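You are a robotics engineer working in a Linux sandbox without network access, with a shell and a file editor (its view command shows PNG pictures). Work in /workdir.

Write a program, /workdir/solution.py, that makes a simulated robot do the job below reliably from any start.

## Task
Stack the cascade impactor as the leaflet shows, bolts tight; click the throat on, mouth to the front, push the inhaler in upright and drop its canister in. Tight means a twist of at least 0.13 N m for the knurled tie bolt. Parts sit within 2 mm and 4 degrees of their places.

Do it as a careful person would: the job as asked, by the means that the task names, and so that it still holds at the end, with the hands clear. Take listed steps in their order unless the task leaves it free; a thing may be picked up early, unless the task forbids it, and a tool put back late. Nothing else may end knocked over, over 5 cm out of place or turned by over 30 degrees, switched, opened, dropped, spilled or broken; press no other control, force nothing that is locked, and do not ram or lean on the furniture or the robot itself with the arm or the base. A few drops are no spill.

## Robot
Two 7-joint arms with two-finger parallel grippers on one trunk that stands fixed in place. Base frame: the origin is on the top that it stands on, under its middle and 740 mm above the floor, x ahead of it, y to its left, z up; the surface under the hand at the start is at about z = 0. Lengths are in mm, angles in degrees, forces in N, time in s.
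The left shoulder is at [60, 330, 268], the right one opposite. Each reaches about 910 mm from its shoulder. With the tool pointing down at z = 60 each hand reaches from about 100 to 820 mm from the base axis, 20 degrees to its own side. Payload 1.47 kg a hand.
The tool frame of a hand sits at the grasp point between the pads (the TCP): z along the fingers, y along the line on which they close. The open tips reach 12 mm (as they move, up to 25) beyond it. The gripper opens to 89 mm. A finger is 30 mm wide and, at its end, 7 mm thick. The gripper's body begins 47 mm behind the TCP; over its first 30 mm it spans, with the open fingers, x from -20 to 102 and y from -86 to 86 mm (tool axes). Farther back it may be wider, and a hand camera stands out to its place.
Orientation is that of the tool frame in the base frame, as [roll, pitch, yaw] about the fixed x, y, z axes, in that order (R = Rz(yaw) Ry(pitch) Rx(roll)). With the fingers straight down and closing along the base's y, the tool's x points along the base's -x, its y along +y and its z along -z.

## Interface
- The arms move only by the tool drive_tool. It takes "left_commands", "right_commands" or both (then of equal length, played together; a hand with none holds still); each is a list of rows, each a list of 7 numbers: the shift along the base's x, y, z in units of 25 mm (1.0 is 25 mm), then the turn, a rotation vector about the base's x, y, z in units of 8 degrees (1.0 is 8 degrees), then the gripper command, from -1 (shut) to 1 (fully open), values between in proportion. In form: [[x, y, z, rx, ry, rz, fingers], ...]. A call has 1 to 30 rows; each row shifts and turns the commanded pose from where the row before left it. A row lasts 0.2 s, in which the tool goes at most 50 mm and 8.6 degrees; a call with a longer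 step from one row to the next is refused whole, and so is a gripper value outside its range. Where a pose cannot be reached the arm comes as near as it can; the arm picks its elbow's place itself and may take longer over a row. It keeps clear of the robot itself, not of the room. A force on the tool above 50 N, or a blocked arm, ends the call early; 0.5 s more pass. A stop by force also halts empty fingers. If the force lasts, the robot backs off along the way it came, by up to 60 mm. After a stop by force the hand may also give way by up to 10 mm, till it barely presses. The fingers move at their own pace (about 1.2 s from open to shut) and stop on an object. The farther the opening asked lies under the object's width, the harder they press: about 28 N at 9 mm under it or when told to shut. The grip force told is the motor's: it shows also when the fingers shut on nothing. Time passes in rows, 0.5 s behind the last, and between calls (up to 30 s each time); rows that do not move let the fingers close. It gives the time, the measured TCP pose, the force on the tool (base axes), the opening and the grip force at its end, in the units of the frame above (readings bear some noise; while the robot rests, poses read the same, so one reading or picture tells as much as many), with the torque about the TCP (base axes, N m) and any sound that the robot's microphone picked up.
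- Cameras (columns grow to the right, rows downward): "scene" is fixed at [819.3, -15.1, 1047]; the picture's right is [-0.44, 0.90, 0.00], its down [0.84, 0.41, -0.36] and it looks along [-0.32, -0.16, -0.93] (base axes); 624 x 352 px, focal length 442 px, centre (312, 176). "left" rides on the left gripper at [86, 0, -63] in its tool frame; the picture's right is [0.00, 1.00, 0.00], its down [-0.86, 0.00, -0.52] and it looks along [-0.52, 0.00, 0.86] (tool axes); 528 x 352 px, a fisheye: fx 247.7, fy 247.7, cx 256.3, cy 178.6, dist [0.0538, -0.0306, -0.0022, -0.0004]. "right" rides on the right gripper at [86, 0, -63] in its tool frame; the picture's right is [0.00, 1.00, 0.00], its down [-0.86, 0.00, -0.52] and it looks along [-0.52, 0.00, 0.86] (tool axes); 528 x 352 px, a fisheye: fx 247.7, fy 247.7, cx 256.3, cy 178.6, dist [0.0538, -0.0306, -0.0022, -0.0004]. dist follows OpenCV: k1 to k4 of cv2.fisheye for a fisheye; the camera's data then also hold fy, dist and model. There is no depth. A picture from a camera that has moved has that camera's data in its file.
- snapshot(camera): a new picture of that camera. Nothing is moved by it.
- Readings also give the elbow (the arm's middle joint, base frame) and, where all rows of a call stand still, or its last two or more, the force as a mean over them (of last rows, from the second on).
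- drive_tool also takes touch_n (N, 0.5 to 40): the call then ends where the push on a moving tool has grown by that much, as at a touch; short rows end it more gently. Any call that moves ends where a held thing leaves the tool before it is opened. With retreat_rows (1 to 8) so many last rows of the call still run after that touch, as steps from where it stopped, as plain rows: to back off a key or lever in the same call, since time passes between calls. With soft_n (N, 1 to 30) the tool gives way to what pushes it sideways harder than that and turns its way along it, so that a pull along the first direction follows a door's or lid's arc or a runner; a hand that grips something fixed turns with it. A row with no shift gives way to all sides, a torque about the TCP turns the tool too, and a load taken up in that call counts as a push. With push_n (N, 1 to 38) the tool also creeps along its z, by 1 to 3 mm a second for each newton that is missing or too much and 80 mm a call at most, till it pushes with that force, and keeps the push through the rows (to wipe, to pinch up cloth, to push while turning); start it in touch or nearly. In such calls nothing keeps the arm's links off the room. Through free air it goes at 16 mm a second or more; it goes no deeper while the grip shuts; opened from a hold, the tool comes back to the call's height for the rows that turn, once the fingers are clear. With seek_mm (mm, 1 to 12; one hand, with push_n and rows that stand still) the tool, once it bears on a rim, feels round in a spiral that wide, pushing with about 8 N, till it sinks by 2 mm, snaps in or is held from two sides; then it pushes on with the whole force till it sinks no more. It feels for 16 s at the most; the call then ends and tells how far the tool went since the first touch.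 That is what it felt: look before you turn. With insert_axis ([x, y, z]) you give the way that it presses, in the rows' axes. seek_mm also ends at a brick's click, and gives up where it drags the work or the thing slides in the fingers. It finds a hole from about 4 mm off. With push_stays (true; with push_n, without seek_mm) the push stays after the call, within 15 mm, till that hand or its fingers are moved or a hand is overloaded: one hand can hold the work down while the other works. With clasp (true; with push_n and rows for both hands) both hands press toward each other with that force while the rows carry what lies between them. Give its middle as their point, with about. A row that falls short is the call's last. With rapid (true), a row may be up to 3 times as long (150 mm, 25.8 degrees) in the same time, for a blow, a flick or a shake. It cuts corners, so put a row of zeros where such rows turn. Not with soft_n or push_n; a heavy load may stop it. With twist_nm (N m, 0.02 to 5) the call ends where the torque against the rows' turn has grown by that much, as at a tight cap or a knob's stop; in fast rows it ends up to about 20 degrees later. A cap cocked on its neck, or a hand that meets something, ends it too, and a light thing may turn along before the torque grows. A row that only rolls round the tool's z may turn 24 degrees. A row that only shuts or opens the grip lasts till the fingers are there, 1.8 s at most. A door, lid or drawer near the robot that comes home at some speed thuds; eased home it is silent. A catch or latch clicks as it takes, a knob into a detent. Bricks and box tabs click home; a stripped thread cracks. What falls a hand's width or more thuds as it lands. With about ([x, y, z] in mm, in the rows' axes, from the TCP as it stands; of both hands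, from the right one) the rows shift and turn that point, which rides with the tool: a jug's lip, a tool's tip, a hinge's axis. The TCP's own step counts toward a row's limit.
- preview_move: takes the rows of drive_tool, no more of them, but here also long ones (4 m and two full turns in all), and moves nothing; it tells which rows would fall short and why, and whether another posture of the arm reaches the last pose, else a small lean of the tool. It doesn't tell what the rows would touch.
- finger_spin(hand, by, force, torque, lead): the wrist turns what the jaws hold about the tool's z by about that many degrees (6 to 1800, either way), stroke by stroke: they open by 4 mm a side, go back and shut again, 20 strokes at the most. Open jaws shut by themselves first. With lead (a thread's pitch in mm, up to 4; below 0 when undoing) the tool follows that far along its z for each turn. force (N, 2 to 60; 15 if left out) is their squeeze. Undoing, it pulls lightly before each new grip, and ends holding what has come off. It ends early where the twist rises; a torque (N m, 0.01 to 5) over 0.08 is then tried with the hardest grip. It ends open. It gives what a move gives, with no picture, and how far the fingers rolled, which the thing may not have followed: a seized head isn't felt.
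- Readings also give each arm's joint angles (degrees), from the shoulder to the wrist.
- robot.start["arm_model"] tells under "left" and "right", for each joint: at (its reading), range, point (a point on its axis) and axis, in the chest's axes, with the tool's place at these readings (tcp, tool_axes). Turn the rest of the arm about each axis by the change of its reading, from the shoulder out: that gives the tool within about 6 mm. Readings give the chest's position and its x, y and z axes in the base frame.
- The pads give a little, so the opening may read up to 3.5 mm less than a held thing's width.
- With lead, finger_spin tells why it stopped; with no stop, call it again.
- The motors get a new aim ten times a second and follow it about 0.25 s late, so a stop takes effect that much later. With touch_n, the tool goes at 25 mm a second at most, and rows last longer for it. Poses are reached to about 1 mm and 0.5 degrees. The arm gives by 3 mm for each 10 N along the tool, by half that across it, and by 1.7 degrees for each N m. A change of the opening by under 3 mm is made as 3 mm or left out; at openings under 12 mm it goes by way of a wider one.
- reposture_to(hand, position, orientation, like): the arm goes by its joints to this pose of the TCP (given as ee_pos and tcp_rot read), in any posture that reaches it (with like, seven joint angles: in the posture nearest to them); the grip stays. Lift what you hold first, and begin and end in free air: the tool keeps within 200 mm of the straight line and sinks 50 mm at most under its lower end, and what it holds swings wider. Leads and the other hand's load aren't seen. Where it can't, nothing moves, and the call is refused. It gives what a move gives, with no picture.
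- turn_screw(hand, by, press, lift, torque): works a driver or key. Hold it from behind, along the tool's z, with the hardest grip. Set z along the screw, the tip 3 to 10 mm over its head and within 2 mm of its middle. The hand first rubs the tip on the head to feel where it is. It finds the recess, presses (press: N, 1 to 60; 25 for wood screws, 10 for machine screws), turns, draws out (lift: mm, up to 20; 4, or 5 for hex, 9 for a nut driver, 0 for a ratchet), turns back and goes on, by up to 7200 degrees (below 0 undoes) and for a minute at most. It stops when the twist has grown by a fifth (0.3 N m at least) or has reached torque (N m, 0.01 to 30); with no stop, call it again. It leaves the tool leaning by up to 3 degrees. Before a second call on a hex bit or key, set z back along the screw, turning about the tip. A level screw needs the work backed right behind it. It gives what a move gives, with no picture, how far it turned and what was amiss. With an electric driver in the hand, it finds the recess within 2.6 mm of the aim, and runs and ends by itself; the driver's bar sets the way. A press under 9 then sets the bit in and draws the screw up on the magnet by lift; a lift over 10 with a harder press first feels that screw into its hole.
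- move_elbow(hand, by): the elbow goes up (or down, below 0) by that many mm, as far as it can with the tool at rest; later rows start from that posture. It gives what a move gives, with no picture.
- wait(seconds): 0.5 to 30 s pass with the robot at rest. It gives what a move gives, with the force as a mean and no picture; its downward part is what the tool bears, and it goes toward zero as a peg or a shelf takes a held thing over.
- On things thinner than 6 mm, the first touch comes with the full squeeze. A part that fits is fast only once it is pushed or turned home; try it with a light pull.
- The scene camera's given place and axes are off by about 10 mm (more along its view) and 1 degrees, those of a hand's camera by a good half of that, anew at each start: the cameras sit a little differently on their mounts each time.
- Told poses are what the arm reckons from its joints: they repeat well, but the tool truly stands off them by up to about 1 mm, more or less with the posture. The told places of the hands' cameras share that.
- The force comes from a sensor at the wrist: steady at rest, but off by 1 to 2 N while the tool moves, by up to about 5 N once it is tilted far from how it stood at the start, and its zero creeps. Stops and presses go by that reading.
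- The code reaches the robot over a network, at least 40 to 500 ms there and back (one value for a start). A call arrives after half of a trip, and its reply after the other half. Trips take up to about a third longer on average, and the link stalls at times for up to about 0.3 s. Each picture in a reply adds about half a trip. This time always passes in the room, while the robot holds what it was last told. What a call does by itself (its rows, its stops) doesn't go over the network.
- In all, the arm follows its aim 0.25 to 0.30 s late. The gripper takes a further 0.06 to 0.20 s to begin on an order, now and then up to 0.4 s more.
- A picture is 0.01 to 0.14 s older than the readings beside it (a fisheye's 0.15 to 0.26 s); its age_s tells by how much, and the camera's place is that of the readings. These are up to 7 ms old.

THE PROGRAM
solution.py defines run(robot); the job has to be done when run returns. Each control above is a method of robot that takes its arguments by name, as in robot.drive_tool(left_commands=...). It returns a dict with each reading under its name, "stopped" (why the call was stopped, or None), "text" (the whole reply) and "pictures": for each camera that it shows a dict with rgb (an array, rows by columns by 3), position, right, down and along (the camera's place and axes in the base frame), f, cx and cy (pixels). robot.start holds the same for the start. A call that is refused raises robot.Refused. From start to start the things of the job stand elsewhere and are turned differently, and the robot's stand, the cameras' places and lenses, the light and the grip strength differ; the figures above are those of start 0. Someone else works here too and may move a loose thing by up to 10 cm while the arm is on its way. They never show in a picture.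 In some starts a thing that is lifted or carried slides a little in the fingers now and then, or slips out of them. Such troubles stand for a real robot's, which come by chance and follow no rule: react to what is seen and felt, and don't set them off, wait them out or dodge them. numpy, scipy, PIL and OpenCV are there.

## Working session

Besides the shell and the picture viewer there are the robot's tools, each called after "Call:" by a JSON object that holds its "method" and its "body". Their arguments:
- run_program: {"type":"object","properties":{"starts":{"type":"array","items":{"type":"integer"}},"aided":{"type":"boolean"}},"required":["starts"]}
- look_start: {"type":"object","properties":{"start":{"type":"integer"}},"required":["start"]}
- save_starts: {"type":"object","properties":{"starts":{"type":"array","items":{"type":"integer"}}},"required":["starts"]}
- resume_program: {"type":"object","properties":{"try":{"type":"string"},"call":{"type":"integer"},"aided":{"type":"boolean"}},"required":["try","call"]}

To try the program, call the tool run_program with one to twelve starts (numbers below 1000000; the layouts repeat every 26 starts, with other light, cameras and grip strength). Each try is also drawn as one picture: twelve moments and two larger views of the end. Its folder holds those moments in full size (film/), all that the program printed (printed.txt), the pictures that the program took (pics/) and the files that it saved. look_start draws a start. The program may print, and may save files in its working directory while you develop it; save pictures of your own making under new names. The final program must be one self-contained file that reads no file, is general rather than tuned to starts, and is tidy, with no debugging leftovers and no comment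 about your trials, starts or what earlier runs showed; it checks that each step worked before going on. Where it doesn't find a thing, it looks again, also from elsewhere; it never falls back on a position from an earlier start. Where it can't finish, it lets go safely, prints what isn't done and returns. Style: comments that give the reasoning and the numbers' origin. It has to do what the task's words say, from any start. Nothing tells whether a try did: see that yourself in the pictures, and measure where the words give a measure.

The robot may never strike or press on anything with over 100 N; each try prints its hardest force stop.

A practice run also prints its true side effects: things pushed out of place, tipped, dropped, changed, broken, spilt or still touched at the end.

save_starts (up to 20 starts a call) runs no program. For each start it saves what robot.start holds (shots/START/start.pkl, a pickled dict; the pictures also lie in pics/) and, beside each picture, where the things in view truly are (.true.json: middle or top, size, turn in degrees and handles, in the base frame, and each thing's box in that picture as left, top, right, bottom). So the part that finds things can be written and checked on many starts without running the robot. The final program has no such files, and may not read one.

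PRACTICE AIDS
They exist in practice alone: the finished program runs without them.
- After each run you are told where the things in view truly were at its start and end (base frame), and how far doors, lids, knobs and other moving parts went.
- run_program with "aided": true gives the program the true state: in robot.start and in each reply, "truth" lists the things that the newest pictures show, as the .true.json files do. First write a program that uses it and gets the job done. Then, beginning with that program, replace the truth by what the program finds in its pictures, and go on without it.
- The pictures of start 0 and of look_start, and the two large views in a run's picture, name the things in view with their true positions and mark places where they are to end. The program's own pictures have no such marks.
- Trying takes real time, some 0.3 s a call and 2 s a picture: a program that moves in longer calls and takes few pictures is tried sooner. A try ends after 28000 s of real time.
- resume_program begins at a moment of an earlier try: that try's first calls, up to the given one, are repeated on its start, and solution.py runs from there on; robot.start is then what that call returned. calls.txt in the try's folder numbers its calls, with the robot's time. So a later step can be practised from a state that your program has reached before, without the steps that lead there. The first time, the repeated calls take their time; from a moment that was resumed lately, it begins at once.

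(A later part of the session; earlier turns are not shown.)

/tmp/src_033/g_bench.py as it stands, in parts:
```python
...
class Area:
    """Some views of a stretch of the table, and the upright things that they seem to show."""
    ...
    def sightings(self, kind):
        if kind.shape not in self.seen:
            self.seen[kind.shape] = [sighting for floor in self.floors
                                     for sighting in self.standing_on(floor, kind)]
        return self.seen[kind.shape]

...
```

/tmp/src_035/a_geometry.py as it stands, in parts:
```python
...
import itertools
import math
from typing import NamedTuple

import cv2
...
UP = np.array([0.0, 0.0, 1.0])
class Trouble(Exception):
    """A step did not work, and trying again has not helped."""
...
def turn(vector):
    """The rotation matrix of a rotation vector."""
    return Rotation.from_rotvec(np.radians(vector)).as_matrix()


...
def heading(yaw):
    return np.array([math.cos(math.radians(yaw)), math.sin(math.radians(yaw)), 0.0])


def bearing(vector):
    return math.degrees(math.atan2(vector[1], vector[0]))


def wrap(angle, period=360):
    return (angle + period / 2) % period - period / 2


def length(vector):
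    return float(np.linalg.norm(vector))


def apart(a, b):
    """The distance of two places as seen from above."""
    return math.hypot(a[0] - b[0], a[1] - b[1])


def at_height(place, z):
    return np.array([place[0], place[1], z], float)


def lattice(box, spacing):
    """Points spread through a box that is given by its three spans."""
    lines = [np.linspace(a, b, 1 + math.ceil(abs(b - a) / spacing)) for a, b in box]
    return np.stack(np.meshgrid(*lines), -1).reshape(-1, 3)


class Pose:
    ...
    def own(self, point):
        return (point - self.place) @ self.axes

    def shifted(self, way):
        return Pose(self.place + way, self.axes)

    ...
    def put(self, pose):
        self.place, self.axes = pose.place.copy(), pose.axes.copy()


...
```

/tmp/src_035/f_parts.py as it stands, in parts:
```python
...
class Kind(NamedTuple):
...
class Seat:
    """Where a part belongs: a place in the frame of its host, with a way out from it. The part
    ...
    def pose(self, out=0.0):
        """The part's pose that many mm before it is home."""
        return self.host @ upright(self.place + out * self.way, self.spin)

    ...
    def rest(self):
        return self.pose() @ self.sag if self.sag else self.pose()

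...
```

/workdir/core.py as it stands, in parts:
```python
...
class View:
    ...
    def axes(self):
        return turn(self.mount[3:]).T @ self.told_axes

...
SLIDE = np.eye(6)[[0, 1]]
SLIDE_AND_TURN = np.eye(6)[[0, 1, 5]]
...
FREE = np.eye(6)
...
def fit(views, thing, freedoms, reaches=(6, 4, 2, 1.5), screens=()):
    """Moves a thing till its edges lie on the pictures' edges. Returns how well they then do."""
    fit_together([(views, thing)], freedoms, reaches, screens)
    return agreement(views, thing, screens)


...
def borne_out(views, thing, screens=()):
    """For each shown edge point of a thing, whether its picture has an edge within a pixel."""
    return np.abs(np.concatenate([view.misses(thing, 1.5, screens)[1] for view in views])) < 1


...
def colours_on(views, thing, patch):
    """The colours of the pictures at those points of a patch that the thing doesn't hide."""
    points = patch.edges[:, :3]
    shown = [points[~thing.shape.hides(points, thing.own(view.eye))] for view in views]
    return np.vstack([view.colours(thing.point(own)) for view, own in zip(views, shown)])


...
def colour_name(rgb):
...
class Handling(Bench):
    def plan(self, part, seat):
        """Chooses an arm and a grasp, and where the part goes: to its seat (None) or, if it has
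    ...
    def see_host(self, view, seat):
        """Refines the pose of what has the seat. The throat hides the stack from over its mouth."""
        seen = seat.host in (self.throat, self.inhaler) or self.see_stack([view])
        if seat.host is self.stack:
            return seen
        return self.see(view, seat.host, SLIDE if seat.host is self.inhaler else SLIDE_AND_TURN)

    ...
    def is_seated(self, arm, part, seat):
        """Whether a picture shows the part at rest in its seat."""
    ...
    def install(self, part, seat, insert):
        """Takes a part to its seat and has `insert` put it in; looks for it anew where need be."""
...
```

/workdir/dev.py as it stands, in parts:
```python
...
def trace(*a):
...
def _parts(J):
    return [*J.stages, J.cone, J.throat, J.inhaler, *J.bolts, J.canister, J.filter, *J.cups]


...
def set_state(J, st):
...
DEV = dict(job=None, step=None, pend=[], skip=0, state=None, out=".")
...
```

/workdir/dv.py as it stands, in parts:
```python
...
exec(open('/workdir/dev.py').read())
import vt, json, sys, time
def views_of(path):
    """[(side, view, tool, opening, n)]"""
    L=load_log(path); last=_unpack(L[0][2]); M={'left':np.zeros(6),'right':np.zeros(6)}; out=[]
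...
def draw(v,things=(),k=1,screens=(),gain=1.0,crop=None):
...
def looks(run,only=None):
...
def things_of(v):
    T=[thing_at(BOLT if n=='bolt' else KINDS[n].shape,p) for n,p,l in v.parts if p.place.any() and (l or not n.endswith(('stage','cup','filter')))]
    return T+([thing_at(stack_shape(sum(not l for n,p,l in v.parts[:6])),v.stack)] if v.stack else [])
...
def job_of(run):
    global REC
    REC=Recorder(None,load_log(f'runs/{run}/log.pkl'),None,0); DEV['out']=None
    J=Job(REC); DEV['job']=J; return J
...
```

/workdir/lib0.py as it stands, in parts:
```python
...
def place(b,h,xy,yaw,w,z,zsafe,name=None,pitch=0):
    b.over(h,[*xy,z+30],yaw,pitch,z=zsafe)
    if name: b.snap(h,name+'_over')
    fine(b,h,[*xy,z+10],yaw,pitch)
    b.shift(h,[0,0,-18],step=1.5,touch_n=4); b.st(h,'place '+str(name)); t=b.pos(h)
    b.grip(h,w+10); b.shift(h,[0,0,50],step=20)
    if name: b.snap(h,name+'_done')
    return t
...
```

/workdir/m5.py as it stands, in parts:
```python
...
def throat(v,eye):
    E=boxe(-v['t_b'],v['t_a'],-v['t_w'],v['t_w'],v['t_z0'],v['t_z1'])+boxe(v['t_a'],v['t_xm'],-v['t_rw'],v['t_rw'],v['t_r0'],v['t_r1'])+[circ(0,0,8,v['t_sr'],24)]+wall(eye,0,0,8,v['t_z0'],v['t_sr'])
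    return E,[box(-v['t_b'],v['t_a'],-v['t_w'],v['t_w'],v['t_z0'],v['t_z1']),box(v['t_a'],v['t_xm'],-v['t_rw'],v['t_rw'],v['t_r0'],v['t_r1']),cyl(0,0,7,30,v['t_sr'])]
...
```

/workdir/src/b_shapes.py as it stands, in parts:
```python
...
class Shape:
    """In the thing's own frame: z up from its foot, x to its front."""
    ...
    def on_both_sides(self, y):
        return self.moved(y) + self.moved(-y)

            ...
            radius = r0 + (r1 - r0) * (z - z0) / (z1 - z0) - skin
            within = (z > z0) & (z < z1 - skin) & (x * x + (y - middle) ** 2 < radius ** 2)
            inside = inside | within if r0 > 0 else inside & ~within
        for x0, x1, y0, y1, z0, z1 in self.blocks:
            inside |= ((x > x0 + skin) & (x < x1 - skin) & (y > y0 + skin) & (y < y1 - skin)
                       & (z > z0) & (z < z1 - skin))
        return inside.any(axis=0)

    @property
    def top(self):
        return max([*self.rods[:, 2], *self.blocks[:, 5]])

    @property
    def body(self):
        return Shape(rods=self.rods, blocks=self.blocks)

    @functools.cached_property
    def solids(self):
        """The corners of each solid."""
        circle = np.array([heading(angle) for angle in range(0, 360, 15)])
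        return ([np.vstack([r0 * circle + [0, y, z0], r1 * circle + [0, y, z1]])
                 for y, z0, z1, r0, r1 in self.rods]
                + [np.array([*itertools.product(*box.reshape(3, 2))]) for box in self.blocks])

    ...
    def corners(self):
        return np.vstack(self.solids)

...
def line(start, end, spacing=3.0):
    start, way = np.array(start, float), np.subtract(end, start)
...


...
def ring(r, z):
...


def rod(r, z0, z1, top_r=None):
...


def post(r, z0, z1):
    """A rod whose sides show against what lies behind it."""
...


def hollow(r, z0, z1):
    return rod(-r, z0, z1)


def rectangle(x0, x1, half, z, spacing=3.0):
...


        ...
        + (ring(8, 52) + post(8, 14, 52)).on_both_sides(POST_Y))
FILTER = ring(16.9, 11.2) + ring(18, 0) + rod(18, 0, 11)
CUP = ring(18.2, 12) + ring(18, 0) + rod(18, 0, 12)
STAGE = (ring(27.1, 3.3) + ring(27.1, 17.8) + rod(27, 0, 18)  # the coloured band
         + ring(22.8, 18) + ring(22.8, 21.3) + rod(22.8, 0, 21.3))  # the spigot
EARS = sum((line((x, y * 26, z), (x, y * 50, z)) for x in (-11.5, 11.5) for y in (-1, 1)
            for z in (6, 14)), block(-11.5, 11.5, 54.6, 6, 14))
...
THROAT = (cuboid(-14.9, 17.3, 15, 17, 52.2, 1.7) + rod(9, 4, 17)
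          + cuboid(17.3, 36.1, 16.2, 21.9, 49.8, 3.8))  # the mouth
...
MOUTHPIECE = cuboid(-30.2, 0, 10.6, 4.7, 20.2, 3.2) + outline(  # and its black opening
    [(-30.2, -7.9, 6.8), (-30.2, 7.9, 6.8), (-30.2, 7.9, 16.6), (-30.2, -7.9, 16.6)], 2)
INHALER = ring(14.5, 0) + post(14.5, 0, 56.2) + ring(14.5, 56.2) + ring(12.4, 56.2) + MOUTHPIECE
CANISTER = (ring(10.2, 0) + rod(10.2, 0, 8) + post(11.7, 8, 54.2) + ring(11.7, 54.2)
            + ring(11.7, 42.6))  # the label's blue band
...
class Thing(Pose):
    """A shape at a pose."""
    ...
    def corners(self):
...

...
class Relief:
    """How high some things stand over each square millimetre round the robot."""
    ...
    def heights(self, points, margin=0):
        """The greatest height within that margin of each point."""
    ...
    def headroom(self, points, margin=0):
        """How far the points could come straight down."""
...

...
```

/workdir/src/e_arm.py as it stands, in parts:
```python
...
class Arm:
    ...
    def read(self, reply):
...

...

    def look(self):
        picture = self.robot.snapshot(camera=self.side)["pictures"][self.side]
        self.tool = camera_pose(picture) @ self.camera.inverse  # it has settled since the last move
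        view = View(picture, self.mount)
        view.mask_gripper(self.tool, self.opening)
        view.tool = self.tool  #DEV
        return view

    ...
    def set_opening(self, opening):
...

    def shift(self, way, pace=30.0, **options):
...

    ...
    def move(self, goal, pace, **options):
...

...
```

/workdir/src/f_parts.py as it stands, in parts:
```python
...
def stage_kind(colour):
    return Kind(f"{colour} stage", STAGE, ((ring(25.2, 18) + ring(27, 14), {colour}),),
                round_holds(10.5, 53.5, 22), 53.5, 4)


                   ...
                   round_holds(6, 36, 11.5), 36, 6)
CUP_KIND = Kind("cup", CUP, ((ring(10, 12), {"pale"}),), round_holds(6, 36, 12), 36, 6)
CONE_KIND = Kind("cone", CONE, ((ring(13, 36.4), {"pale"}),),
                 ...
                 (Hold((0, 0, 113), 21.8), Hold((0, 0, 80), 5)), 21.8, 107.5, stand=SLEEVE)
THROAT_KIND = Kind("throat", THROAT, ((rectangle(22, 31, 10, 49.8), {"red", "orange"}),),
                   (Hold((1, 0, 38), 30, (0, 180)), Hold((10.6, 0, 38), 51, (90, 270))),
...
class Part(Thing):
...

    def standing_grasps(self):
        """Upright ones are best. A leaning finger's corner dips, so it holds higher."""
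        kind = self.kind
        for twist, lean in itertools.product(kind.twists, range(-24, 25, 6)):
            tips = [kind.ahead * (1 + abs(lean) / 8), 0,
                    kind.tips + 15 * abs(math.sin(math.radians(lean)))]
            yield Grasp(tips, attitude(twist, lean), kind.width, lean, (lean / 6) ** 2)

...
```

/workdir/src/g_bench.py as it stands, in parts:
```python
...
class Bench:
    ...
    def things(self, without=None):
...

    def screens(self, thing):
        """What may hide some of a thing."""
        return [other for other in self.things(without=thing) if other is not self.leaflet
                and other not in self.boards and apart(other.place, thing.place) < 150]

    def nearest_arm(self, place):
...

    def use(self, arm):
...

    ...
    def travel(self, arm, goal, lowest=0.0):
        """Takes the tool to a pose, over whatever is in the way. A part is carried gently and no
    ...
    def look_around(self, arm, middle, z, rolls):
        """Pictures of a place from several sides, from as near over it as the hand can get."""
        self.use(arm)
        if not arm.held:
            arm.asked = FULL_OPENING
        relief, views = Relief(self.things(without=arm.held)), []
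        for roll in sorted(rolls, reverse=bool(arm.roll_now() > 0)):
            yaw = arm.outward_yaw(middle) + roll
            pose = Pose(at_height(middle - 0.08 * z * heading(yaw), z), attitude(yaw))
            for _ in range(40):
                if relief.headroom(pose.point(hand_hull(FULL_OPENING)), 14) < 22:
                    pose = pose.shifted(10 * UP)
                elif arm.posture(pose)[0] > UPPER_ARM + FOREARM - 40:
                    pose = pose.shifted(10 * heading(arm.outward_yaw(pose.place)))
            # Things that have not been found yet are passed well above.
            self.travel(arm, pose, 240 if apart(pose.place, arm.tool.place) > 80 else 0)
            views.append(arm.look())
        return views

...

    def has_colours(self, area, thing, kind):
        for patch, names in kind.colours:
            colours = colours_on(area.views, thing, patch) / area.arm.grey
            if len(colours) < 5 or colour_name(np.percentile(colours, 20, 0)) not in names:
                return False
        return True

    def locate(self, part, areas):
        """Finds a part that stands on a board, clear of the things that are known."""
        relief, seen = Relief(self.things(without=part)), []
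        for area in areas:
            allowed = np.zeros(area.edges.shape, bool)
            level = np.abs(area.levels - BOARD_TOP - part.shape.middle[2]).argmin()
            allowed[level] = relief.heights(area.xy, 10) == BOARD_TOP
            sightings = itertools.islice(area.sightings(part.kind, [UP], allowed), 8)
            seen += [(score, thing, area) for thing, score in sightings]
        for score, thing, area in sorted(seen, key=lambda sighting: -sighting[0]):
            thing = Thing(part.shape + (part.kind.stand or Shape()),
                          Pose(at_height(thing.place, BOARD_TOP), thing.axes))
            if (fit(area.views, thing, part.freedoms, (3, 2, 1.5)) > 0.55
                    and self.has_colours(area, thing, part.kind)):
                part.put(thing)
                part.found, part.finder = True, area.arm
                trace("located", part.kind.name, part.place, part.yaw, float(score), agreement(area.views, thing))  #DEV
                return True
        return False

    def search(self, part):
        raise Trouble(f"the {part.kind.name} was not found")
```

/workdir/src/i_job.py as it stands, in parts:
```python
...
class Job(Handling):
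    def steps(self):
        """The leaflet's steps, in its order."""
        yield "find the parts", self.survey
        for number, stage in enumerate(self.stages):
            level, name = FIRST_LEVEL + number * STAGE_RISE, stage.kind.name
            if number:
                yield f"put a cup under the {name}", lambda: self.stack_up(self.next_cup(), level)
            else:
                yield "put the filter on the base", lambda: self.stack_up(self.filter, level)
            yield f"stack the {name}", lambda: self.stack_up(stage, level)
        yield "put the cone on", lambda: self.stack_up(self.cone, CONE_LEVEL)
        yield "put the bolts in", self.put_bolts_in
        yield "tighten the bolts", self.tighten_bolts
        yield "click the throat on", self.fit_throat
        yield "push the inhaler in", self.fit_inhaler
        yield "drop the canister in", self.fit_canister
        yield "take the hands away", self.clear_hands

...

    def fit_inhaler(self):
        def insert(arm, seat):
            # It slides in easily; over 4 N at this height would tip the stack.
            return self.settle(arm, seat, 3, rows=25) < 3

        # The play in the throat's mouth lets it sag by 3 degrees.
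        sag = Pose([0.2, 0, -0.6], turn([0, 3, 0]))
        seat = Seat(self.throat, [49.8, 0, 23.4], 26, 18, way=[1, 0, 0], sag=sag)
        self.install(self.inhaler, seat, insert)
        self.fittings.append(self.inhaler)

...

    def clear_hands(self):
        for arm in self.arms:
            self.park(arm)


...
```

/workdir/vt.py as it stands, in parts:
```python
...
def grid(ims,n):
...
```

View /workdir/v/a.png

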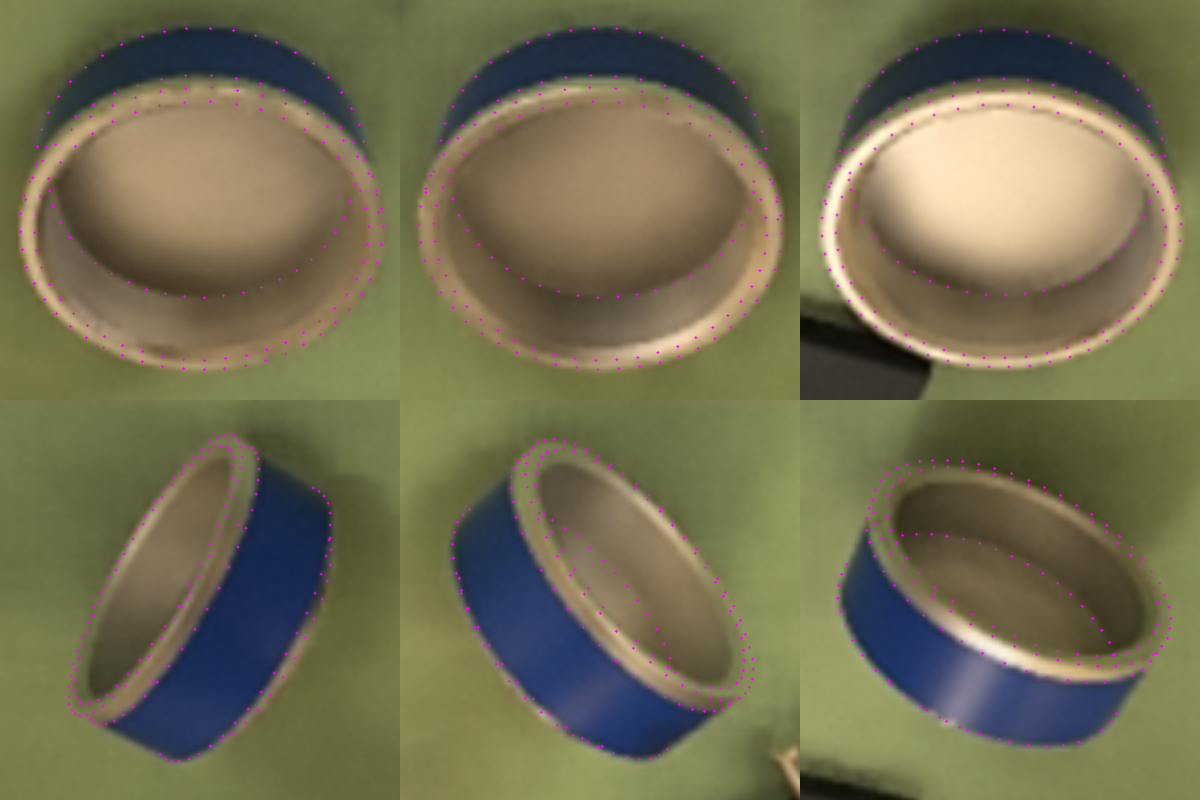

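```bash
cd /workdir; python3 - <<'EOF'
def sub(path, old, new):
    s=open(path).read(); assert s.count(old)==1,(path,old,s.count(old)); open(path,'w').write(s.replace(old,new))
sub('src/a_geometry.py','import math\n','import math\nimport time\n')
sub('src/e_arm.py','''    def look(self):
''','''    def look(self):
        time.sleep(0.5)  # the arm is still settling, and a picture is up to 0.26 s old
''')
sub('src/e_arm.py','''self.camera.inverse  # it has settled since the last move''','''self.camera.inverse''')
sub('src/b_shapes.py','''FILTER = ring(16.9, 11.2) + ring(18, 0) + rod(18, 0, 11)
CUP = ring(18.2, 12) + ring(18, 0) + rod(18, 0, 12)
STAGE = (ring(27.1, 3.3) + ring(27.1, 17.8) + rod(27, 0, 18)  # the coloured band
         + ring(22.8, 18) + ring(22.8, 21.3) + rod(22.8, 0, 21.3))  # the spigot
''','''FILTER = ring(16.9, 11.2) + ring(18, 0) + post(18, 0, 11)
CUP = ring(18.4, 12) + ring(18, 0) + post(18, 0, 12) + hollow(16.7, 8.6, 12) + ring(16.7, 8.6)
STAGE = (ring(27.1, 3.3) + ring(27.1, 17.8) + post(27, 0, 18)  # the coloured band
         + ring(22.8, 18) + ring(22.8, 21.3) + rod(22.8, 0, 21.3)  # the spigot
         + ring(27.2, 0) + ring(24.8, 0) + hollow(24.8, 0, 15.7) + ring(24.8, 15.4))  # underneath
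''')
sub('src/b_shapes.py','''INHALER = ring(14.5, 0) + post(14.5, 0, 56.2) + ring(14.5, 56.2) + ring(12.4, 56.2) + MOUTHPIECE
''','''INHALER_RIM = ring(14.5, 56.2) + ring(12.4, 56.2) + post(14.5, 32, 56.2)
INHALER = INHALER_RIM + ring(14.5, 0) + post(14.5, 0, 32) + MOUTHPIECE
''')
sub('src/f_parts.py','''((ring(25.2, 18) + ring(27, 14), {colour}),)''','''((ring(25.2, 18) + ring(27, 12), {colour}),)''')
sub('src/f_parts.py','''CUP, ((ring(10, 12), {"pale"}),)''','''CUP, ((ring(10, 8.7), {"pale"}),)''')
sub('src/f_parts.py','''THROAT_KIND = Kind("throat", THROAT, ((rectangle(22, 31, 10, 49.8), {"red", "orange"}),),''','''ROUND_MOUTH = (rectangle(22, 31, 10, 49.8) + rectangle(22, 31, 10, 21.9)
               + line((26, 0, 26), (26, 0, 46), 1).on_both_sides(16.2))
THROAT_KIND = Kind("throat", THROAT, ((ROUND_MOUTH, {"red", "orange"}),),''')
s=open('src/g_bench.py').read()
a=s.index('    def has_colours'); b=s.index('    def locate')
s=s[:a]+'''    def has_colours(self, area, thing, kind):
        """Whether the patches that show have their colours. Bare metal is pale only while it
        faces up; else it mirrors what lies about."""
        for patch, names in kind.colours:
            colours = colours_on(area.views, thing, patch) / area.arm.grey
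            if (len(colours) > 4 and ("pale" not in names or thing.tilt < 20)
                    and colour_name(np.percentile(colours, 20, 0)) not in names):
                return False
        return True

'''+s[b:]
a=s.index('    def search')
s=s[:a]+'''    def candidates(self, part, area):
        """The poses in which an area's pictures may show a part that has fallen, the best first.
        It lies on the table or on something, but not in it."""
        others = self.things(without=part)
        relief, bearers = Relief(others), Relief(set(others) - {self.trunk, self.leaflet})
        reach, levels = round(part.shape.radius), area.levels[:, None, None]
        allowed = ((levels > relief.heights(area.xy) - 3) & (levels > 3)
                   & (levels < bearers.heights(area.xy, reach) + reach))
        rated = []
        for thing, score in itertools.islice(area.sightings(part.kind, part.ups, allowed), 16):
            screens = self.screens(thing)
            fit(area.views, thing, FREE, (5, 4, 3, 2, 1.5, 1.5), screens)
            borne = borne_out(area.views, thing, screens)
            sunk = relief.heights(thing.middle) - thing.middle[2]
            raised = bearers.headroom(thing.corners, 8)
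            trace("   candidate", thing.middle, "tilt %.0f yaw %.0f" % (thing.tilt, bearing(thing.axes[:, 2]) if thing.tilt > 20 else thing.yaw), float(score), borne.sum(), len(borne), float(sunk), raised)  #DEV
            if borne.sum() > max(0.55 * len(borne), 20) and sunk < 3 and raised < 8:
                rated.append((2 * borne.sum() - len(borne), thing))
        return [thing for _, thing in sorted(rated, key=lambda rating: -rating[0])]

    def scan(self, place, z, radius, cell):
        arm = self.nearest_arm(place)
        return Area(arm, self.look_around(arm, place, z, (-110, 0, 110)), place, radius, cell)

    def search(self, part):
        """Looks for a part that is not where it was: round there first, then all over the table.
        What may be the part is looked at again from close by."""
        part.found = False
        spots = lattice(((300, 540), (-420, 420), (0, 0)), 280)
        for spot in [at_height(part.place, 0), *sorted(spots, key=lambda s: apart(s, part.place))]:
            trace("search", part.kind.name, spot)  #DEV
            tried = []
            for rough in self.candidates(part, self.scan(spot, 265, 200, 2)):
                if all(apart(rough.middle, place) > 20 for place in tried):
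                    tried.append(rough.middle)
                    area = self.scan(rough.middle, rough.top + 75, 20, 1)
                    for thing in self.candidates(part, area):
                        if self.has_colours(area, thing, part.kind):
                            self.adopt(part, thing, area)
                            return
        raise Trouble(f"the {part.kind.name} was not found")

    def adopt(self, part, thing, area):
        """A part that lies nearly on the table or a board lies just on it."""
        floor = float(Relief(self.boards).heights(thing.middle))
        level = abs(wrap(thing.tilt, 180)) < 6
        if abs(thing.corners[:, 2].min() - floor) < 4:
            middle = thing.middle
            if level:
                up = UP if thing.tilt < 90 else -UP
                thing.axes = Rotation.align_vectors([up], [thing.axes[:, 2]])[0].as_matrix() @ thing.axes
            thing.place += at_height(middle - thing.middle, floor - thing.corners[:, 2].min())
            fit(area.views, thing, SLIDE_AND_TURN, (2, 1.5), self.screens(thing))
        part.put(thing)
        part.found, part.finder, part.standing = True, area.arm, thing.tilt < 0.1
        trace("found", part.kind.name, part.middle, part.tilt, part.yaw)  #DEV
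'''
s=s.replace('''self.travel(arm, pose, 240 if apart(pose.place, arm.tool.place) > 80 else 0)''','''self.travel(arm, pose, 240 if apart(pose.place, arm.tool.place) > 80 else z)''')
s=s.replace('''        return [other for other in self.things(without=thing) if other is not self.leaflet
                and other not in self.boards and apart(other.place, thing.place) < 150]''','''        return [other for other in self.things(without=thing) if other is not self.leaflet
                and other not in self.boards and apart(other.place, thing.place) < 150]''')
open('src/g_bench.py','w').write(s)
sub('src/f_parts.py','''    def standing_grasps(self):''','''    @property
    def ups(self):
        """Directions in its frame, so that one is about upward however it has fallen."""
        if not self.kind.period:
            return [turn([0, tilt, 0]) @ UP for tilt in range(0, 181, 15)]
        return [way / length(way) for way in lattice([(-1, 1)] * 3, 1) if way.any()]

    def standing_grasps(self):''')
sub('src/i_job.py','''        yield "take the hands away"''','''        yield "set the inhaler straight", self.square_inhaler
        yield "take the hands away"''')
sub('src/i_job.py','''    def fit_inhaler(self):''','''    def inhaler_seat(self):
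        """The play in the throat's mouth lets the inhaler sag by 3 degrees."""
        sag = Pose([0.2, 0, -0.6], turn([0, 3, 0]))
        return Seat(self.throat, [49.8, 0, 23.4], 26, 18, way=[1, 0, 0], sag=sag)

    def fit_inhaler(self):''')
sub('src/i_job.py','''        # The play in the throat's mouth lets it sag by 3 degrees.
        sag = Pose([0.2, 0, -0.6], turn([0, 3, 0]))
        seat = Seat(self.throat, [49.8, 0, 23.4], 26, 18, way=[1, 0, 0], sag=sag)
        self.install(self.inhaler, seat, insert)
''','''        self.install(self.inhaler, self.inhaler_seat(), insert)
        self.inhaler.shape = INHALER.body + INHALER_RIM  # it may swivel; the canister's way is here
''')
sub('src/i_job.py','''    def clear_hands(self):''','''    def square_inhaler(self):
        """The canister may have nudged it aside: 0.5 mm there are 1.3 degrees about the mouth.
        Pads that close lightly on it set it straight again."""
        seat = self.inhaler_seat()
        arm, grasp, _ = self.plan(self.inhaler, seat)
        self.use(arm).asked = grasp.width + 14
        self.travel(arm, (seat.rest() @ grasp).shifted(75 * UP))
        self.see_host(arm.look(), seat)
        if arm.move(seat.rest() @ grasp, pace=5, touch_n=3):
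            raise Trouble("the fingers do not get round the inhaler")
        for go in range(6):
            seen = self.is_seated(arm, self.inhaler, seat)
            aside = self.throat.own(self.inhaler.place)[1]
            if not seen or abs(aside) < 0.5 or go == 5:
                break
            goal = arm.tool.shifted(-aside * self.throat.axes[:, 1]) if go else seat.rest() @ grasp
            arm.go(goal, within=0.4)
            arm.set_opening(grasp.width - 3)
            arm.set_opening(grasp.width + 14)
        arm.shift(75 * UP, pace=15)
        if not seen or abs(aside) > 1.5:
            raise Trouble("the inhaler does not sit straight")

    def clear_hands(self):''')
s=open('dv.py').read()
s=s.replace("import vt, json, sys, time\n","import vt, json, sys, time\ntime.sleep=lambda s:None\n"); open('dv.py','w').write(s)
EOF
./build.sh; cat > t43.py <<'EOF'
# old against new shapes on recorded looks
exec(open('dv.py').read())
OLD={'filter':ring(16.9, 11.2) + ring(18, 0) + rod(18, 0, 11),'cup':ring(18.2, 12) + ring(18, 0) + rod(18, 0, 12),
 'stage':ring(27.1, 3.3) + ring(27.1, 17.8) + rod(27, 0, 18)+ ring(22.8, 18) + ring(22.8, 21.3) + rod(22.8, 0, 21.3)}
NEW={'filter':FILTER,'cup':CUP,'stage':STAGE}
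rng=np.random.default_rng(0); R={}
for run in sys.argv[1:]:
    for n,v in looks(run).items():
        if v.step=='find the parts' or not any(k in v.step for k in OLD): continue
        kind='filter' if 'filter' in v.step else 'cup' if 'cup' in v.step else 'stage'
        nm,p,l=min([x for x in v.parts if x[0].endswith(kind)],key=lambda x:length(x[1].place-v.tool.place))
        if apart(p.place,v.tool.place)>20 or v.tool.place[2]-p.place[2]>120: continue
        where='held' if v.held is not None else 'seat' if p.place[2]>15 else 'board'
        res=[]
        for S in (OLD,NEW):
            ps=[]
            for a in (0,120,240):
                t=Thing(S[kind],p.shifted(2*heading(a+n))); sc=fit([v],t,SLIDE,screens=[x for x in things_of(v) if 5<length(x.place-p.place)<150 ]); ps.append((*(t.place-p.place)@v.tool.axes,sc))
            res.append(np.array(ps))
        R.setdefault((kind,where),[]).append((*(np.median(res[1],0)-np.median(res[0],0))[:2],np.median(res[0][:,3]),np.median(res[1][:,3]),np.ptp(res[0][:,:2],axis=0).max(),np.ptp(res[1][:,:2],axis=0).max()))
for k,r in sorted(R.items()):
    r=np.array(r); print(k,len(r),'shift',r[:,:2].mean(0),np.abs(r[:,:2]).max(0),'agree',r[:,2:4].mean(0),r[:,2:4].min(0),'spread',r[:,4:].mean(0),(r[:,4:]>.5).sum(0))
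EOF
time python3 t43.py 035_start109 031_start102 031_start105 035_start111 033_start101
```

```text
Traceback (most recent call last):
  File "/workdir/t43.py", line 8, in <module>
    for n,v in looks(run).items():
               ~~~~~^^^^^
  File "<string>", line 37, in looks
  File "<string>", line 32, in load_log
FileNotFoundError: [Errno 2] No such file or directory: '/workdir/runs/033_start101/looks.pkl'

real	0m23.568s
user	0m22.956s
sys	0m0.744s
```

```bash
cd /workdir; ls runs | tr '\n' ' '; time python3 t43.py 035_start109 031_start102 031_start105 035_start111 031_start101 031_start103
```

```text
003_start0 004_start0 005_start0 006_start0 007_start0 008_start0 009_start0 010_start0 011_start0 012_start0 013_start0 014_start0 015_start0 016_start0 017_start0 017_start11 017_start17 017_start6 018_start0 018_start11 018_start17 018_start28 018_start39 018_start50 018_start6 018_start77 019_start0 019_start11 019_start2 019_start6 020_start11 021_start0 021_start11 021_start2 021_start6 022_start0 023_start11 024_start0 024_start11 024_start2 024_start6 025_start0 026_start0 027_start0 028_start0 029_start0 030_start101 030_start102 030_start103 030_start104 031_start101 031_start102 031_start103 031_start105 032_start101 033_start101 034_start107 034_start108 034_start109 034_start111 035_start107 035_start108 035_start109 035_start111 ('cup', 'board') 58 shift [-0.02 -0.03] [2.19 3.22] agree [0.89 0.89] [0.04 0.03] spread [0.3  0.34] [4 4]
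('cup', 'held') 52 shift [-0.04  0.01] [0.56 0.25] agree [0.84 0.89] [0.65 0.71] spread [0.07 0.04] [2 1]
('cup', 'seat') 24 shift [-0.66 -0.02] [1.56 1.3 ] agree [0.77 0.89] [0.61 0.6 ] spread [1.46 0.61] [18  9]
('filter', 'board') 12 shift [-0.   -0.02] [0.03 0.09] agree [0.94 0.91] [0.84 0.68] spread [0.02 0.01] [0 0]
('filter', 'held') 12 shift [-0.   -0.02] [0.05 0.06] agree [0.89 0.89] [0.76 0.78] spread [0.04 0.05] [0 0]
('filter', 'seat') 6 shift [ 0.14 -0.05] [0.8 0.4] agree [0.87 0.82] [0.83 0.78] spread [0.02 0.33] [0 2]
('stage', 'board') 72 shift [-0.01  0.04] [0.25 0.45] agree [0.83 0.82] [0.56 0.54] spread [0.06 0.14] [1 5]
('stage', 'held') 75 shift [-0.02  0.01] [0.14 0.16] agree [0.81 0.81] [0.53 0.5 ] spread [0.12 0.23] [6 7]
('stage', 'seat') 28 shift [0.01 0.06] [0.58 0.27] agree [0.86 0.86] [0.68 0.71] spread [0.07 0.06] [1 0]
real	0m39.084s
user	0m38.263s
sys	0m0.992s
```

```bash
cd /workdir; cat > t44.py <<'EOF'
exec(open('dv.py').read())
core=ring(27.1, 3.3) + ring(27.1, 17.8) + rod(27, 0, 18)+ ring(22.8, 18) + ring(22.8, 21.3) + rod(22.8, 0, 21.3)
V={'old':core,'walls':core+Shape(walls=[0,3.3,18,27]),'foot':core+ring(27.2,0),'inner':core+ring(19.3,21.3),'inner+walls':core+ring(19.3,21.3)+Shape(walls=[0,3.3,18,27]),
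 'nospigfoot':ring(27.1, 3.3) + ring(27.1, 17.8) + rod(27, 0, 18)+ ring(22.8, 21.3) + rod(22.8, 0, 21.3)+Shape(walls=[0,3.3,18,27])}
R={}; low=[]
for run in sys.argv[1:]:
    for n,v in looks(run).items():
        if v.step=='find the parts' or 'stack the' not in v.step: continue
        nm,p,l=min([x for x in v.parts if x[0].endswith('stage')],key=lambda x:length(x[1].place-v.tool.place))
        if apart(p.place,v.tool.place)>20 or v.tool.place[2]-p.place[2]>120: continue
        where='held' if v.held is not None else 'seat' if p.place[2]>15 else 'board'
        scr=[x for x in things_of(v) if 5<length(x.place-p.place)<150 ]
        for k,S in V.items():
            ps=[]
            for a in (0,120,240):
                t=Thing(S,p.shifted(2*heading(a+n))); sc=fit([v],t,SLIDE,screens=scr); ps.append((*(t.place-p.place)@v.tool.axes,sc))
            ps=np.array(ps); R.setdefault((where,k),[]).append((ps[:,3].max(),np.ptp(ps[:,:2],axis=0).max()))
            if k=='old': low.append((ps[:,3].max(),run,n,nm,draw(v,[Thing(S,p)],2.5,crop=(p.place+10*UP,400,400))))
for k,r in sorted(R.items()):
    r=np.array(r); print(k,len(r),'agree',np.percentile(r[:,0],[0,10,50]),'spread',r[:,1].mean(),(r[:,1]>.5).sum())
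low.sort(key=lambda x:x[0]); print([x[:4] for x in low[:8]])
cv2.imwrite('v/a.png',vt.grid([x[4] for x in low[:6]],3))
EOF
time python3 t44.py 035_start109 031_start102 031_start105 035_start111 031_start101 031_start103
```

```text
('board', 'foot') 72 agree [0.54 0.63 0.86] spread 0.10917802294336099 2
('board', 'inner') 72 agree [0.46 0.58 0.85] spread 0.08310139026663789 1
('board', 'inner+walls') 72 agree [0.5  0.6  0.85] spread 0.11417116990177505 5
('board', 'nospigfoot') 72 agree [0.56 0.68 0.88] spread 0.1034857892078674 3
('board', 'old') 72 agree [0.56 0.67 0.86] spread 0.05882489197798672 1
('board', 'walls') 72 agree [0.59 0.67 0.87] spread 0.08838385342934917 2
('held', 'foot') 75 agree [0.5  0.59 0.86] spread 0.2473254737996165 9
('held', 'inner') 75 agree [0.43 0.51 0.8 ] spread 0.16376540285257124 9
('held', 'inner+walls') 75 agree [0.42 0.51 0.79] spread 0.16614523800112482 8
('held', 'nospigfoot') 75 agree [0.55 0.66 0.85] spread 0.08360466175563623 3
('held', 'old') 75 agree [0.53 0.65 0.86] spread 0.11825606081657777 6
('held', 'walls') 75 agree [0.53 0.64 0.86] spread 0.12397795175806484 5
('seat', 'foot') 28 agree [0.7  0.78 0.89] spread 0.05351510759554392 0
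('seat', 'inner') 28 agree [0.7  0.78 0.87] spread 0.08951956150018074 1
('seat', 'inner+walls') 28 agree [0.69 0.78 0.87] spread 0.09238621228139877 1
('seat', 'nospigfoot') 28 agree [0.67 0.82 0.89] spread 0.06963255069563526 1
('seat', 'old') 28 agree [0.7  0.78 0.88] spread 0.06949608974107793 1
('seat', 'walls') 28 agree [0.68 0.78 0.88] spread 0.0733855285031529 1
[(np.float64(0.5267857142857143), '031_start102', 311, 'orange stage'), (np.float64(0.5606060606060606), '031_start102', 280, 'orange stage'), (np.float64(0.5714285714285714), '031_start102', 320, 'orange stage'), (np.float64(0.5789473684210527), '031_start102', 335, 'orange stage'), (np.float64(0.584070796460177), '031_start102', 341, 'orange stage'), (np.float64(0.5925925925925926), '031_start102', 374, 'orange stage'), (np.float64(0.5939849624060151), '031_start102', 366, 'orange stage'), (np.float64(0.5984848484848485), '031_start102', 307, 'orange stage')]
real	1m6.995s
user	1m6.284s
sys	0m0.888s
```

View /workdir/v/a.png

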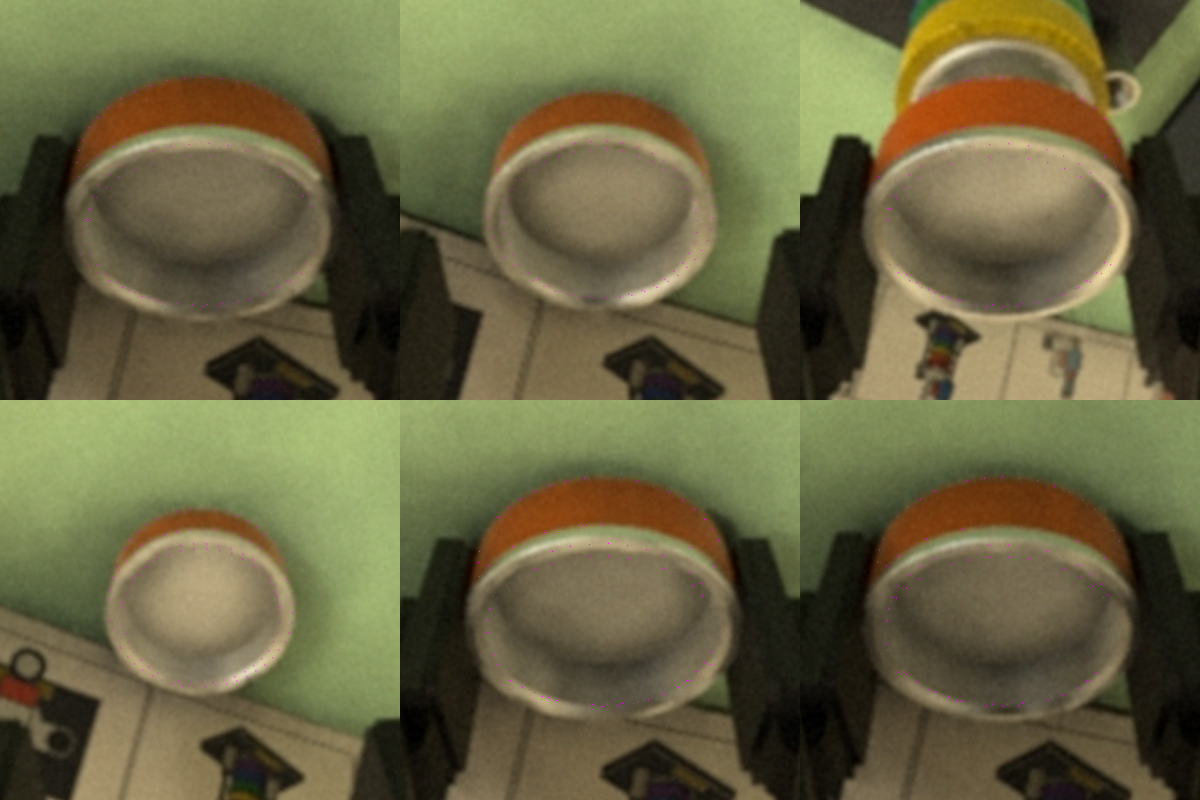

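```bash
cd /workdir; cat > t45.py <<'EOF'
# t45.py RUN name n1,n2,n3[:radius:cell] ... : the search's candidates on recorded looks
exec(open('dv.py').read())
run=sys.argv[1]; name=sys.argv[2]; ims=[]
for spec in sys.argv[3:]:
    ns,*rest=spec.split(':'); ns=[int(x) for x in ns.split(',')]
    L=looks(run,ns); vs=[L[n] for n in ns]; J=job_of(run); set_state(J,vs[0].state)
    arm=J.arms[vs[0].side=='right']; mid=np.mean([v.tool.place for v in vs],0)
    P=[p for p in _parts(J) if p.kind.name==name and p in J.loose]; lost=[p for p in P if not p.found]
    part=min(lost or P,key=lambda p:apart(p.middle,mid)); part.found=False
    wide=mid[2]>220
    t=time.time(); area=Area(arm,vs,at_height(mid,0) if wide else at_height(part.middle,0) if not rest else np.array([*map(float,rest),0]),200 if wide else 20,2 if wide else 1)
    print('==',spec,'believed',part.middle,round(part.tilt),round(bearing(part.axes[:,2])))
    C=J.candidates(part,area)
    for c in C[:3]: print('  ->',c.middle,round(c.tilt),J.has_colours(area,c,part.kind))
    print('  time %.0f'%(time.time()-t))
    for v in vs:
        if C: ims.append(draw(v,C[:1],330/(2.6*part.shape.radius*v.focal[0]/length(C[0].middle-v.eye)),crop=(C[0].middle,330,330)))
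if ims: cv2.imwrite('v/a.png',vt.grid(ims,min(6,len(ims))))
EOF
python3 t45.py 035_start107 'blue stage' 51,53,55 57,60,62 81,83,85 87,89,91 2>&1 | cut -c1-150
```

```text
== 51,53,55 believed [420. -80.  27.] 90 -90
[0 0]    candidate [418.26 -79.32  22.8 ] tilt 90 yaw -91 0.81 363 518 -22.80 -4.22
[0 0]    candidate [ 445.   -256.63   16.06] tilt 3 yaw 0 0.78 106 128 13.24 -25.40
[0 0]    candidate [ 534.21 -255.71   16.13] tilt 1 yaw 0 0.76 107 122 13.17 -24.36
[0 0]    candidate [418.06 -77.85  24.09] tilt 88 yaw 91 0.75 339 503 -24.09 -3.20
[0 0]    candidate [ 547.42 -105.13   14.82] tilt 18 yaw -58 0.75 205 273 5.18 -43.85
[0 0]    candidate [ 444.99 -256.67   15.98] tilt 3 yaw -120 0.74 105 124 13.32 -25.54
[0 0]    candidate [414.16 -81.44   6.53] tilt 83 yaw 85 0.74 233 502 -6.53 -21.54
[0 0]    candidate [418.47 -84.26   2.57] tilt 92 yaw -87 0.73 264 517 -2.57 -24.66
[0 0]    candidate [ 547.47 -106.7    13.56] tilt 160 yaw -72 0.72 218 304 6.44 -42.87
[0 0]    candidate [ 441.83 -247.82   23.64] tilt 175 yaw 98 0.72 232 387 5.66 -18.17
[0 0]    candidate [ 445.23 -255.33   16.91] tilt 9 yaw 60 0.72 127 169 12.39 -27.00
[0 0]    candidate [ 534.72 -256.99   10.85] tilt 47 yaw 115 0.71 167 202 18.45 -45.40
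[0 0]    candidate [ 445.06 -254.99   14.87] tilt 28 yaw 128 0.71 122 163 14.43 -36.46
[0 0]    candidate [ 546.84 -106.28   14.49] tilt 17 yaw 34 0.70 236 286 5.51 -43.78
[0 0]    candidate [417.77 -69.73   3.32] tilt 90 yaw -92 0.70 180 523 -3.32 -23.71
[0 0]    candidate [ 536.13 -261.72    5.35] tilt 155 yaw -65 0.70 95 115 23.95 -43.06
  -> [418.26 -79.32  22.8 ] 90 False
  -> [418.06 -77.85  24.09] 88 True
  time 27
== 57,60,62 believed [420. -80.  27.] 90 -90
[0 0]    candidate [418.78 -78.17  28.06] tilt 90 yaw -90 0.65 434 513 -28.06 1.05
[0 0]    candidate [412.26 -85.05  12.73] tilt 91 yaw -95 0.59 211 519 -12.73 -14.44
[0 0]    candidate [413.33 -83.03  15.11] tilt 90 yaw 88 0.59 209 494 -15.11 -11.95
[0 0]    candidate [417.17 -68.15  13.04] tilt 89 yaw -91 0.58 162 515 -13.04 -14.09
[0 0]    candidate [418.29 -74.61  28.06] tilt 80 yaw 90 0.57 233 494 -28.06 -0.42
[0 0]    candidate [422.14 -83.11  15.08] tilt 89 yaw 96 0.54 192 495 -15.08 -12.11
[0 0]    candidate [421.92 -85.8   11.68] tilt 93 yaw -94 0.53 197 516 -11.68 -15.65
[0 0]    candidate [421.9  -67.16  13.53] tilt 92 yaw -101 0.53 150 506 -13.53 -13.71
[0 0]    candidate [413.84 -66.54  14.54] tilt 92 yaw 86 0.51 167 493 -14.54 -12.71
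[0 0]    candidate [407.93 -83.67  12.7 ] tilt 89 yaw 76 0.50 152 491 -12.70 -14.39
[0 0]    candidate [422.55 -78.42  28.24] tilt 90 yaw -87 0.48 255 514 -28.24 1.18
[0 0]    candidate [417.19 -73.38  18.43] tilt 73 yaw -97 0.48 144 403 -18.43 -10.50
[0 0]    candidate [423.25 -86.19   9.38] tilt 87 yaw 78 0.47 150 495 -9.38 -18.14
[0 0]    candidate [406.3  -85.97  11.17] tilt 88 yaw -100 0.47 171 516 -11.17 -16.12
[0 0]    candidate [416.45 -80.73   8.68] tilt 73 yaw 85 0.46 165 504 -8.68 -20.24
[0 0]    candidate [421.92 -89.72  20.21] tilt 72 yaw -89 0.46 213 527 -20.21 -8.75
  -> [418.78 -78.17  28.06] 90 True
  time 26
== 81,83,85 believed [420.   -50.    10.65] 180 150
[0 0]    candidate [ 445.83 -255.34   18.03] tilt 3 yaw 0 0.82 126 155 11.27 -23.41
[0 0]    candidate [ 445.94 -254.64   14.93] tilt 174 yaw 82 0.78 123 161 14.37 -27.28
[0 0]    candidate [ 524.59 -210.36   17.37] tilt 63 yaw -89 0.76 180 367 -17.37 -32.73
[0 0]    candidate [420.3  -48.86   8.32] tilt 179 yaw 75 0.76 463 541 -8.32 -2.56
[0 0]    candidate [420.13 -48.93   8.43] tilt 179 yaw 143 0.75 470 540 -8.43 -2.47
[0 0]    candidate [ 547.04 -106.46   13.03] tilt 6 yaw -52 0.73 218 254 6.97 -48.62
[0 0]    candidate [ 440.79 -236.77   34.25] tilt 17 yaw -253 0.73 224 373 -4.95 -13.13
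[0 0]    candidate [419.98 -49.18   8.71] tilt 179 yaw -163 0.72 471 542 -8.71 -2.46
[0 0]    candidate [ 445.25 -251.38   19.95] tilt 44 yaw 82 0.72 179 237 9.35 -35.66
[0 0]    candidate [ 442.28 -245.56   29.36] tilt 8 yaw -206 0.72 232 355 -0.06 -14.13
[0 0]    candidate [ 445.73 -255.11   15.46] tilt 48 yaw 93 0.72 183 229 13.84 -40.90
[0 0]    candidate [ 519.79 -197.7    34.27] tilt 63 yaw -91 0.70 184 365 -34.27 5.36
[0 0]    candidate [ 444.97 -256.16   15.08] tilt 24 yaw 146 0.70 126 169 14.22 -34.87
[0 0]    candidate [ 528.11 -199.94    0.4 ] tilt 103 yaw -89 0.70 91 321 -0.40 -32.20
[0 0]    candidate [420.35 -48.72   8.21] tilt 179 yaw 75 0.69 463 542 -8.21 -2.83
[0 0]    candidate [420.2  -48.78  11.13] tilt 4 yaw -183 0.69 429 510 -11.13 -1.26
  -> [420.13 -48.93   8.43] 179 False
  -> [419.98 -49.18   8.71] 179 False
  -> [420.3  -48.86   8.32] 179 False
  time 29
== 87,89,91 believed [420.   -50.    10.65] 180 150
[0 0]    candidate [419.6  -49.2   12.14] tilt 179 yaw 11 0.71 387 526 -12.14 1.26
[0 0]    candidate [419.54 -49.3   13.91] tilt 4 yaw 0 0.66 297 499 -13.91 1.40
[0 0]    candidate [419.13 -44.1    7.59] tilt 166 yaw 68 0.59 248 524 -7.59 -8.10
[0 0]    candidate [416.91 -48.67   9.83] tilt 170 yaw -173 0.57 266 525 -9.83 -4.49
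[0 0]    candidate [423.15 -48.78  10.4 ] tilt 168 yaw -7 0.57 297 526 -10.40 -4.64
[0 0]    candidate [419.03 -54.02   5.59] tilt 27 yaw 71 0.56 240 483 -5.59 -16.09
[0 0]    candidate [418.5  -47.05   9.67] tilt 22 yaw -23 0.54 226 483 -9.67 -10.17
[0 0]    candidate [420.33 -52.01   6.29] tilt 152 yaw -84 0.54 262 532 -6.29 -13.71
[0 0]    candidate [423.4  -52.95   5.57] tilt 25 yaw 135 0.54 226 473 -5.57 -15.39
[0 0]    candidate [415.35 -50.08   7.49] tilt 14 yaw -188 0.54 203 500 -7.49 -9.37
[0 0]    candidate [417.18 -53.2    6.44] tilt 151 yaw -140 0.53 214 515 -6.44 -13.99
[0 0]    candidate [414.18 -52.21   3.85] tilt 26 yaw 35 0.53 189 484 -3.85 -17.58
[0 0]    candidate [416.32 -45.65   4.06] tilt 153 yaw 152 0.52 241 532 -4.06 -15.73
[0 0]    candidate [423.73 -54.27   3.09] tilt 151 yaw -49 0.51 228 524 -3.09 -17.30
[0 0]    candidate [419.09 -47.83   9.41] tilt 29 yaw -79 0.51 211 465 -9.41 -12.82
[0 0]    candidate [419.74 -44.78  10.52] tilt 11 yaw -259 0.51 221 499 -10.52 -4.97
  -> [419.6  -49.2   12.14] 179 True
  -> [419.54 -49.3   13.91] 4 True
  -> [423.15 -48.78  10.4 ] 168 True
  time 27
```

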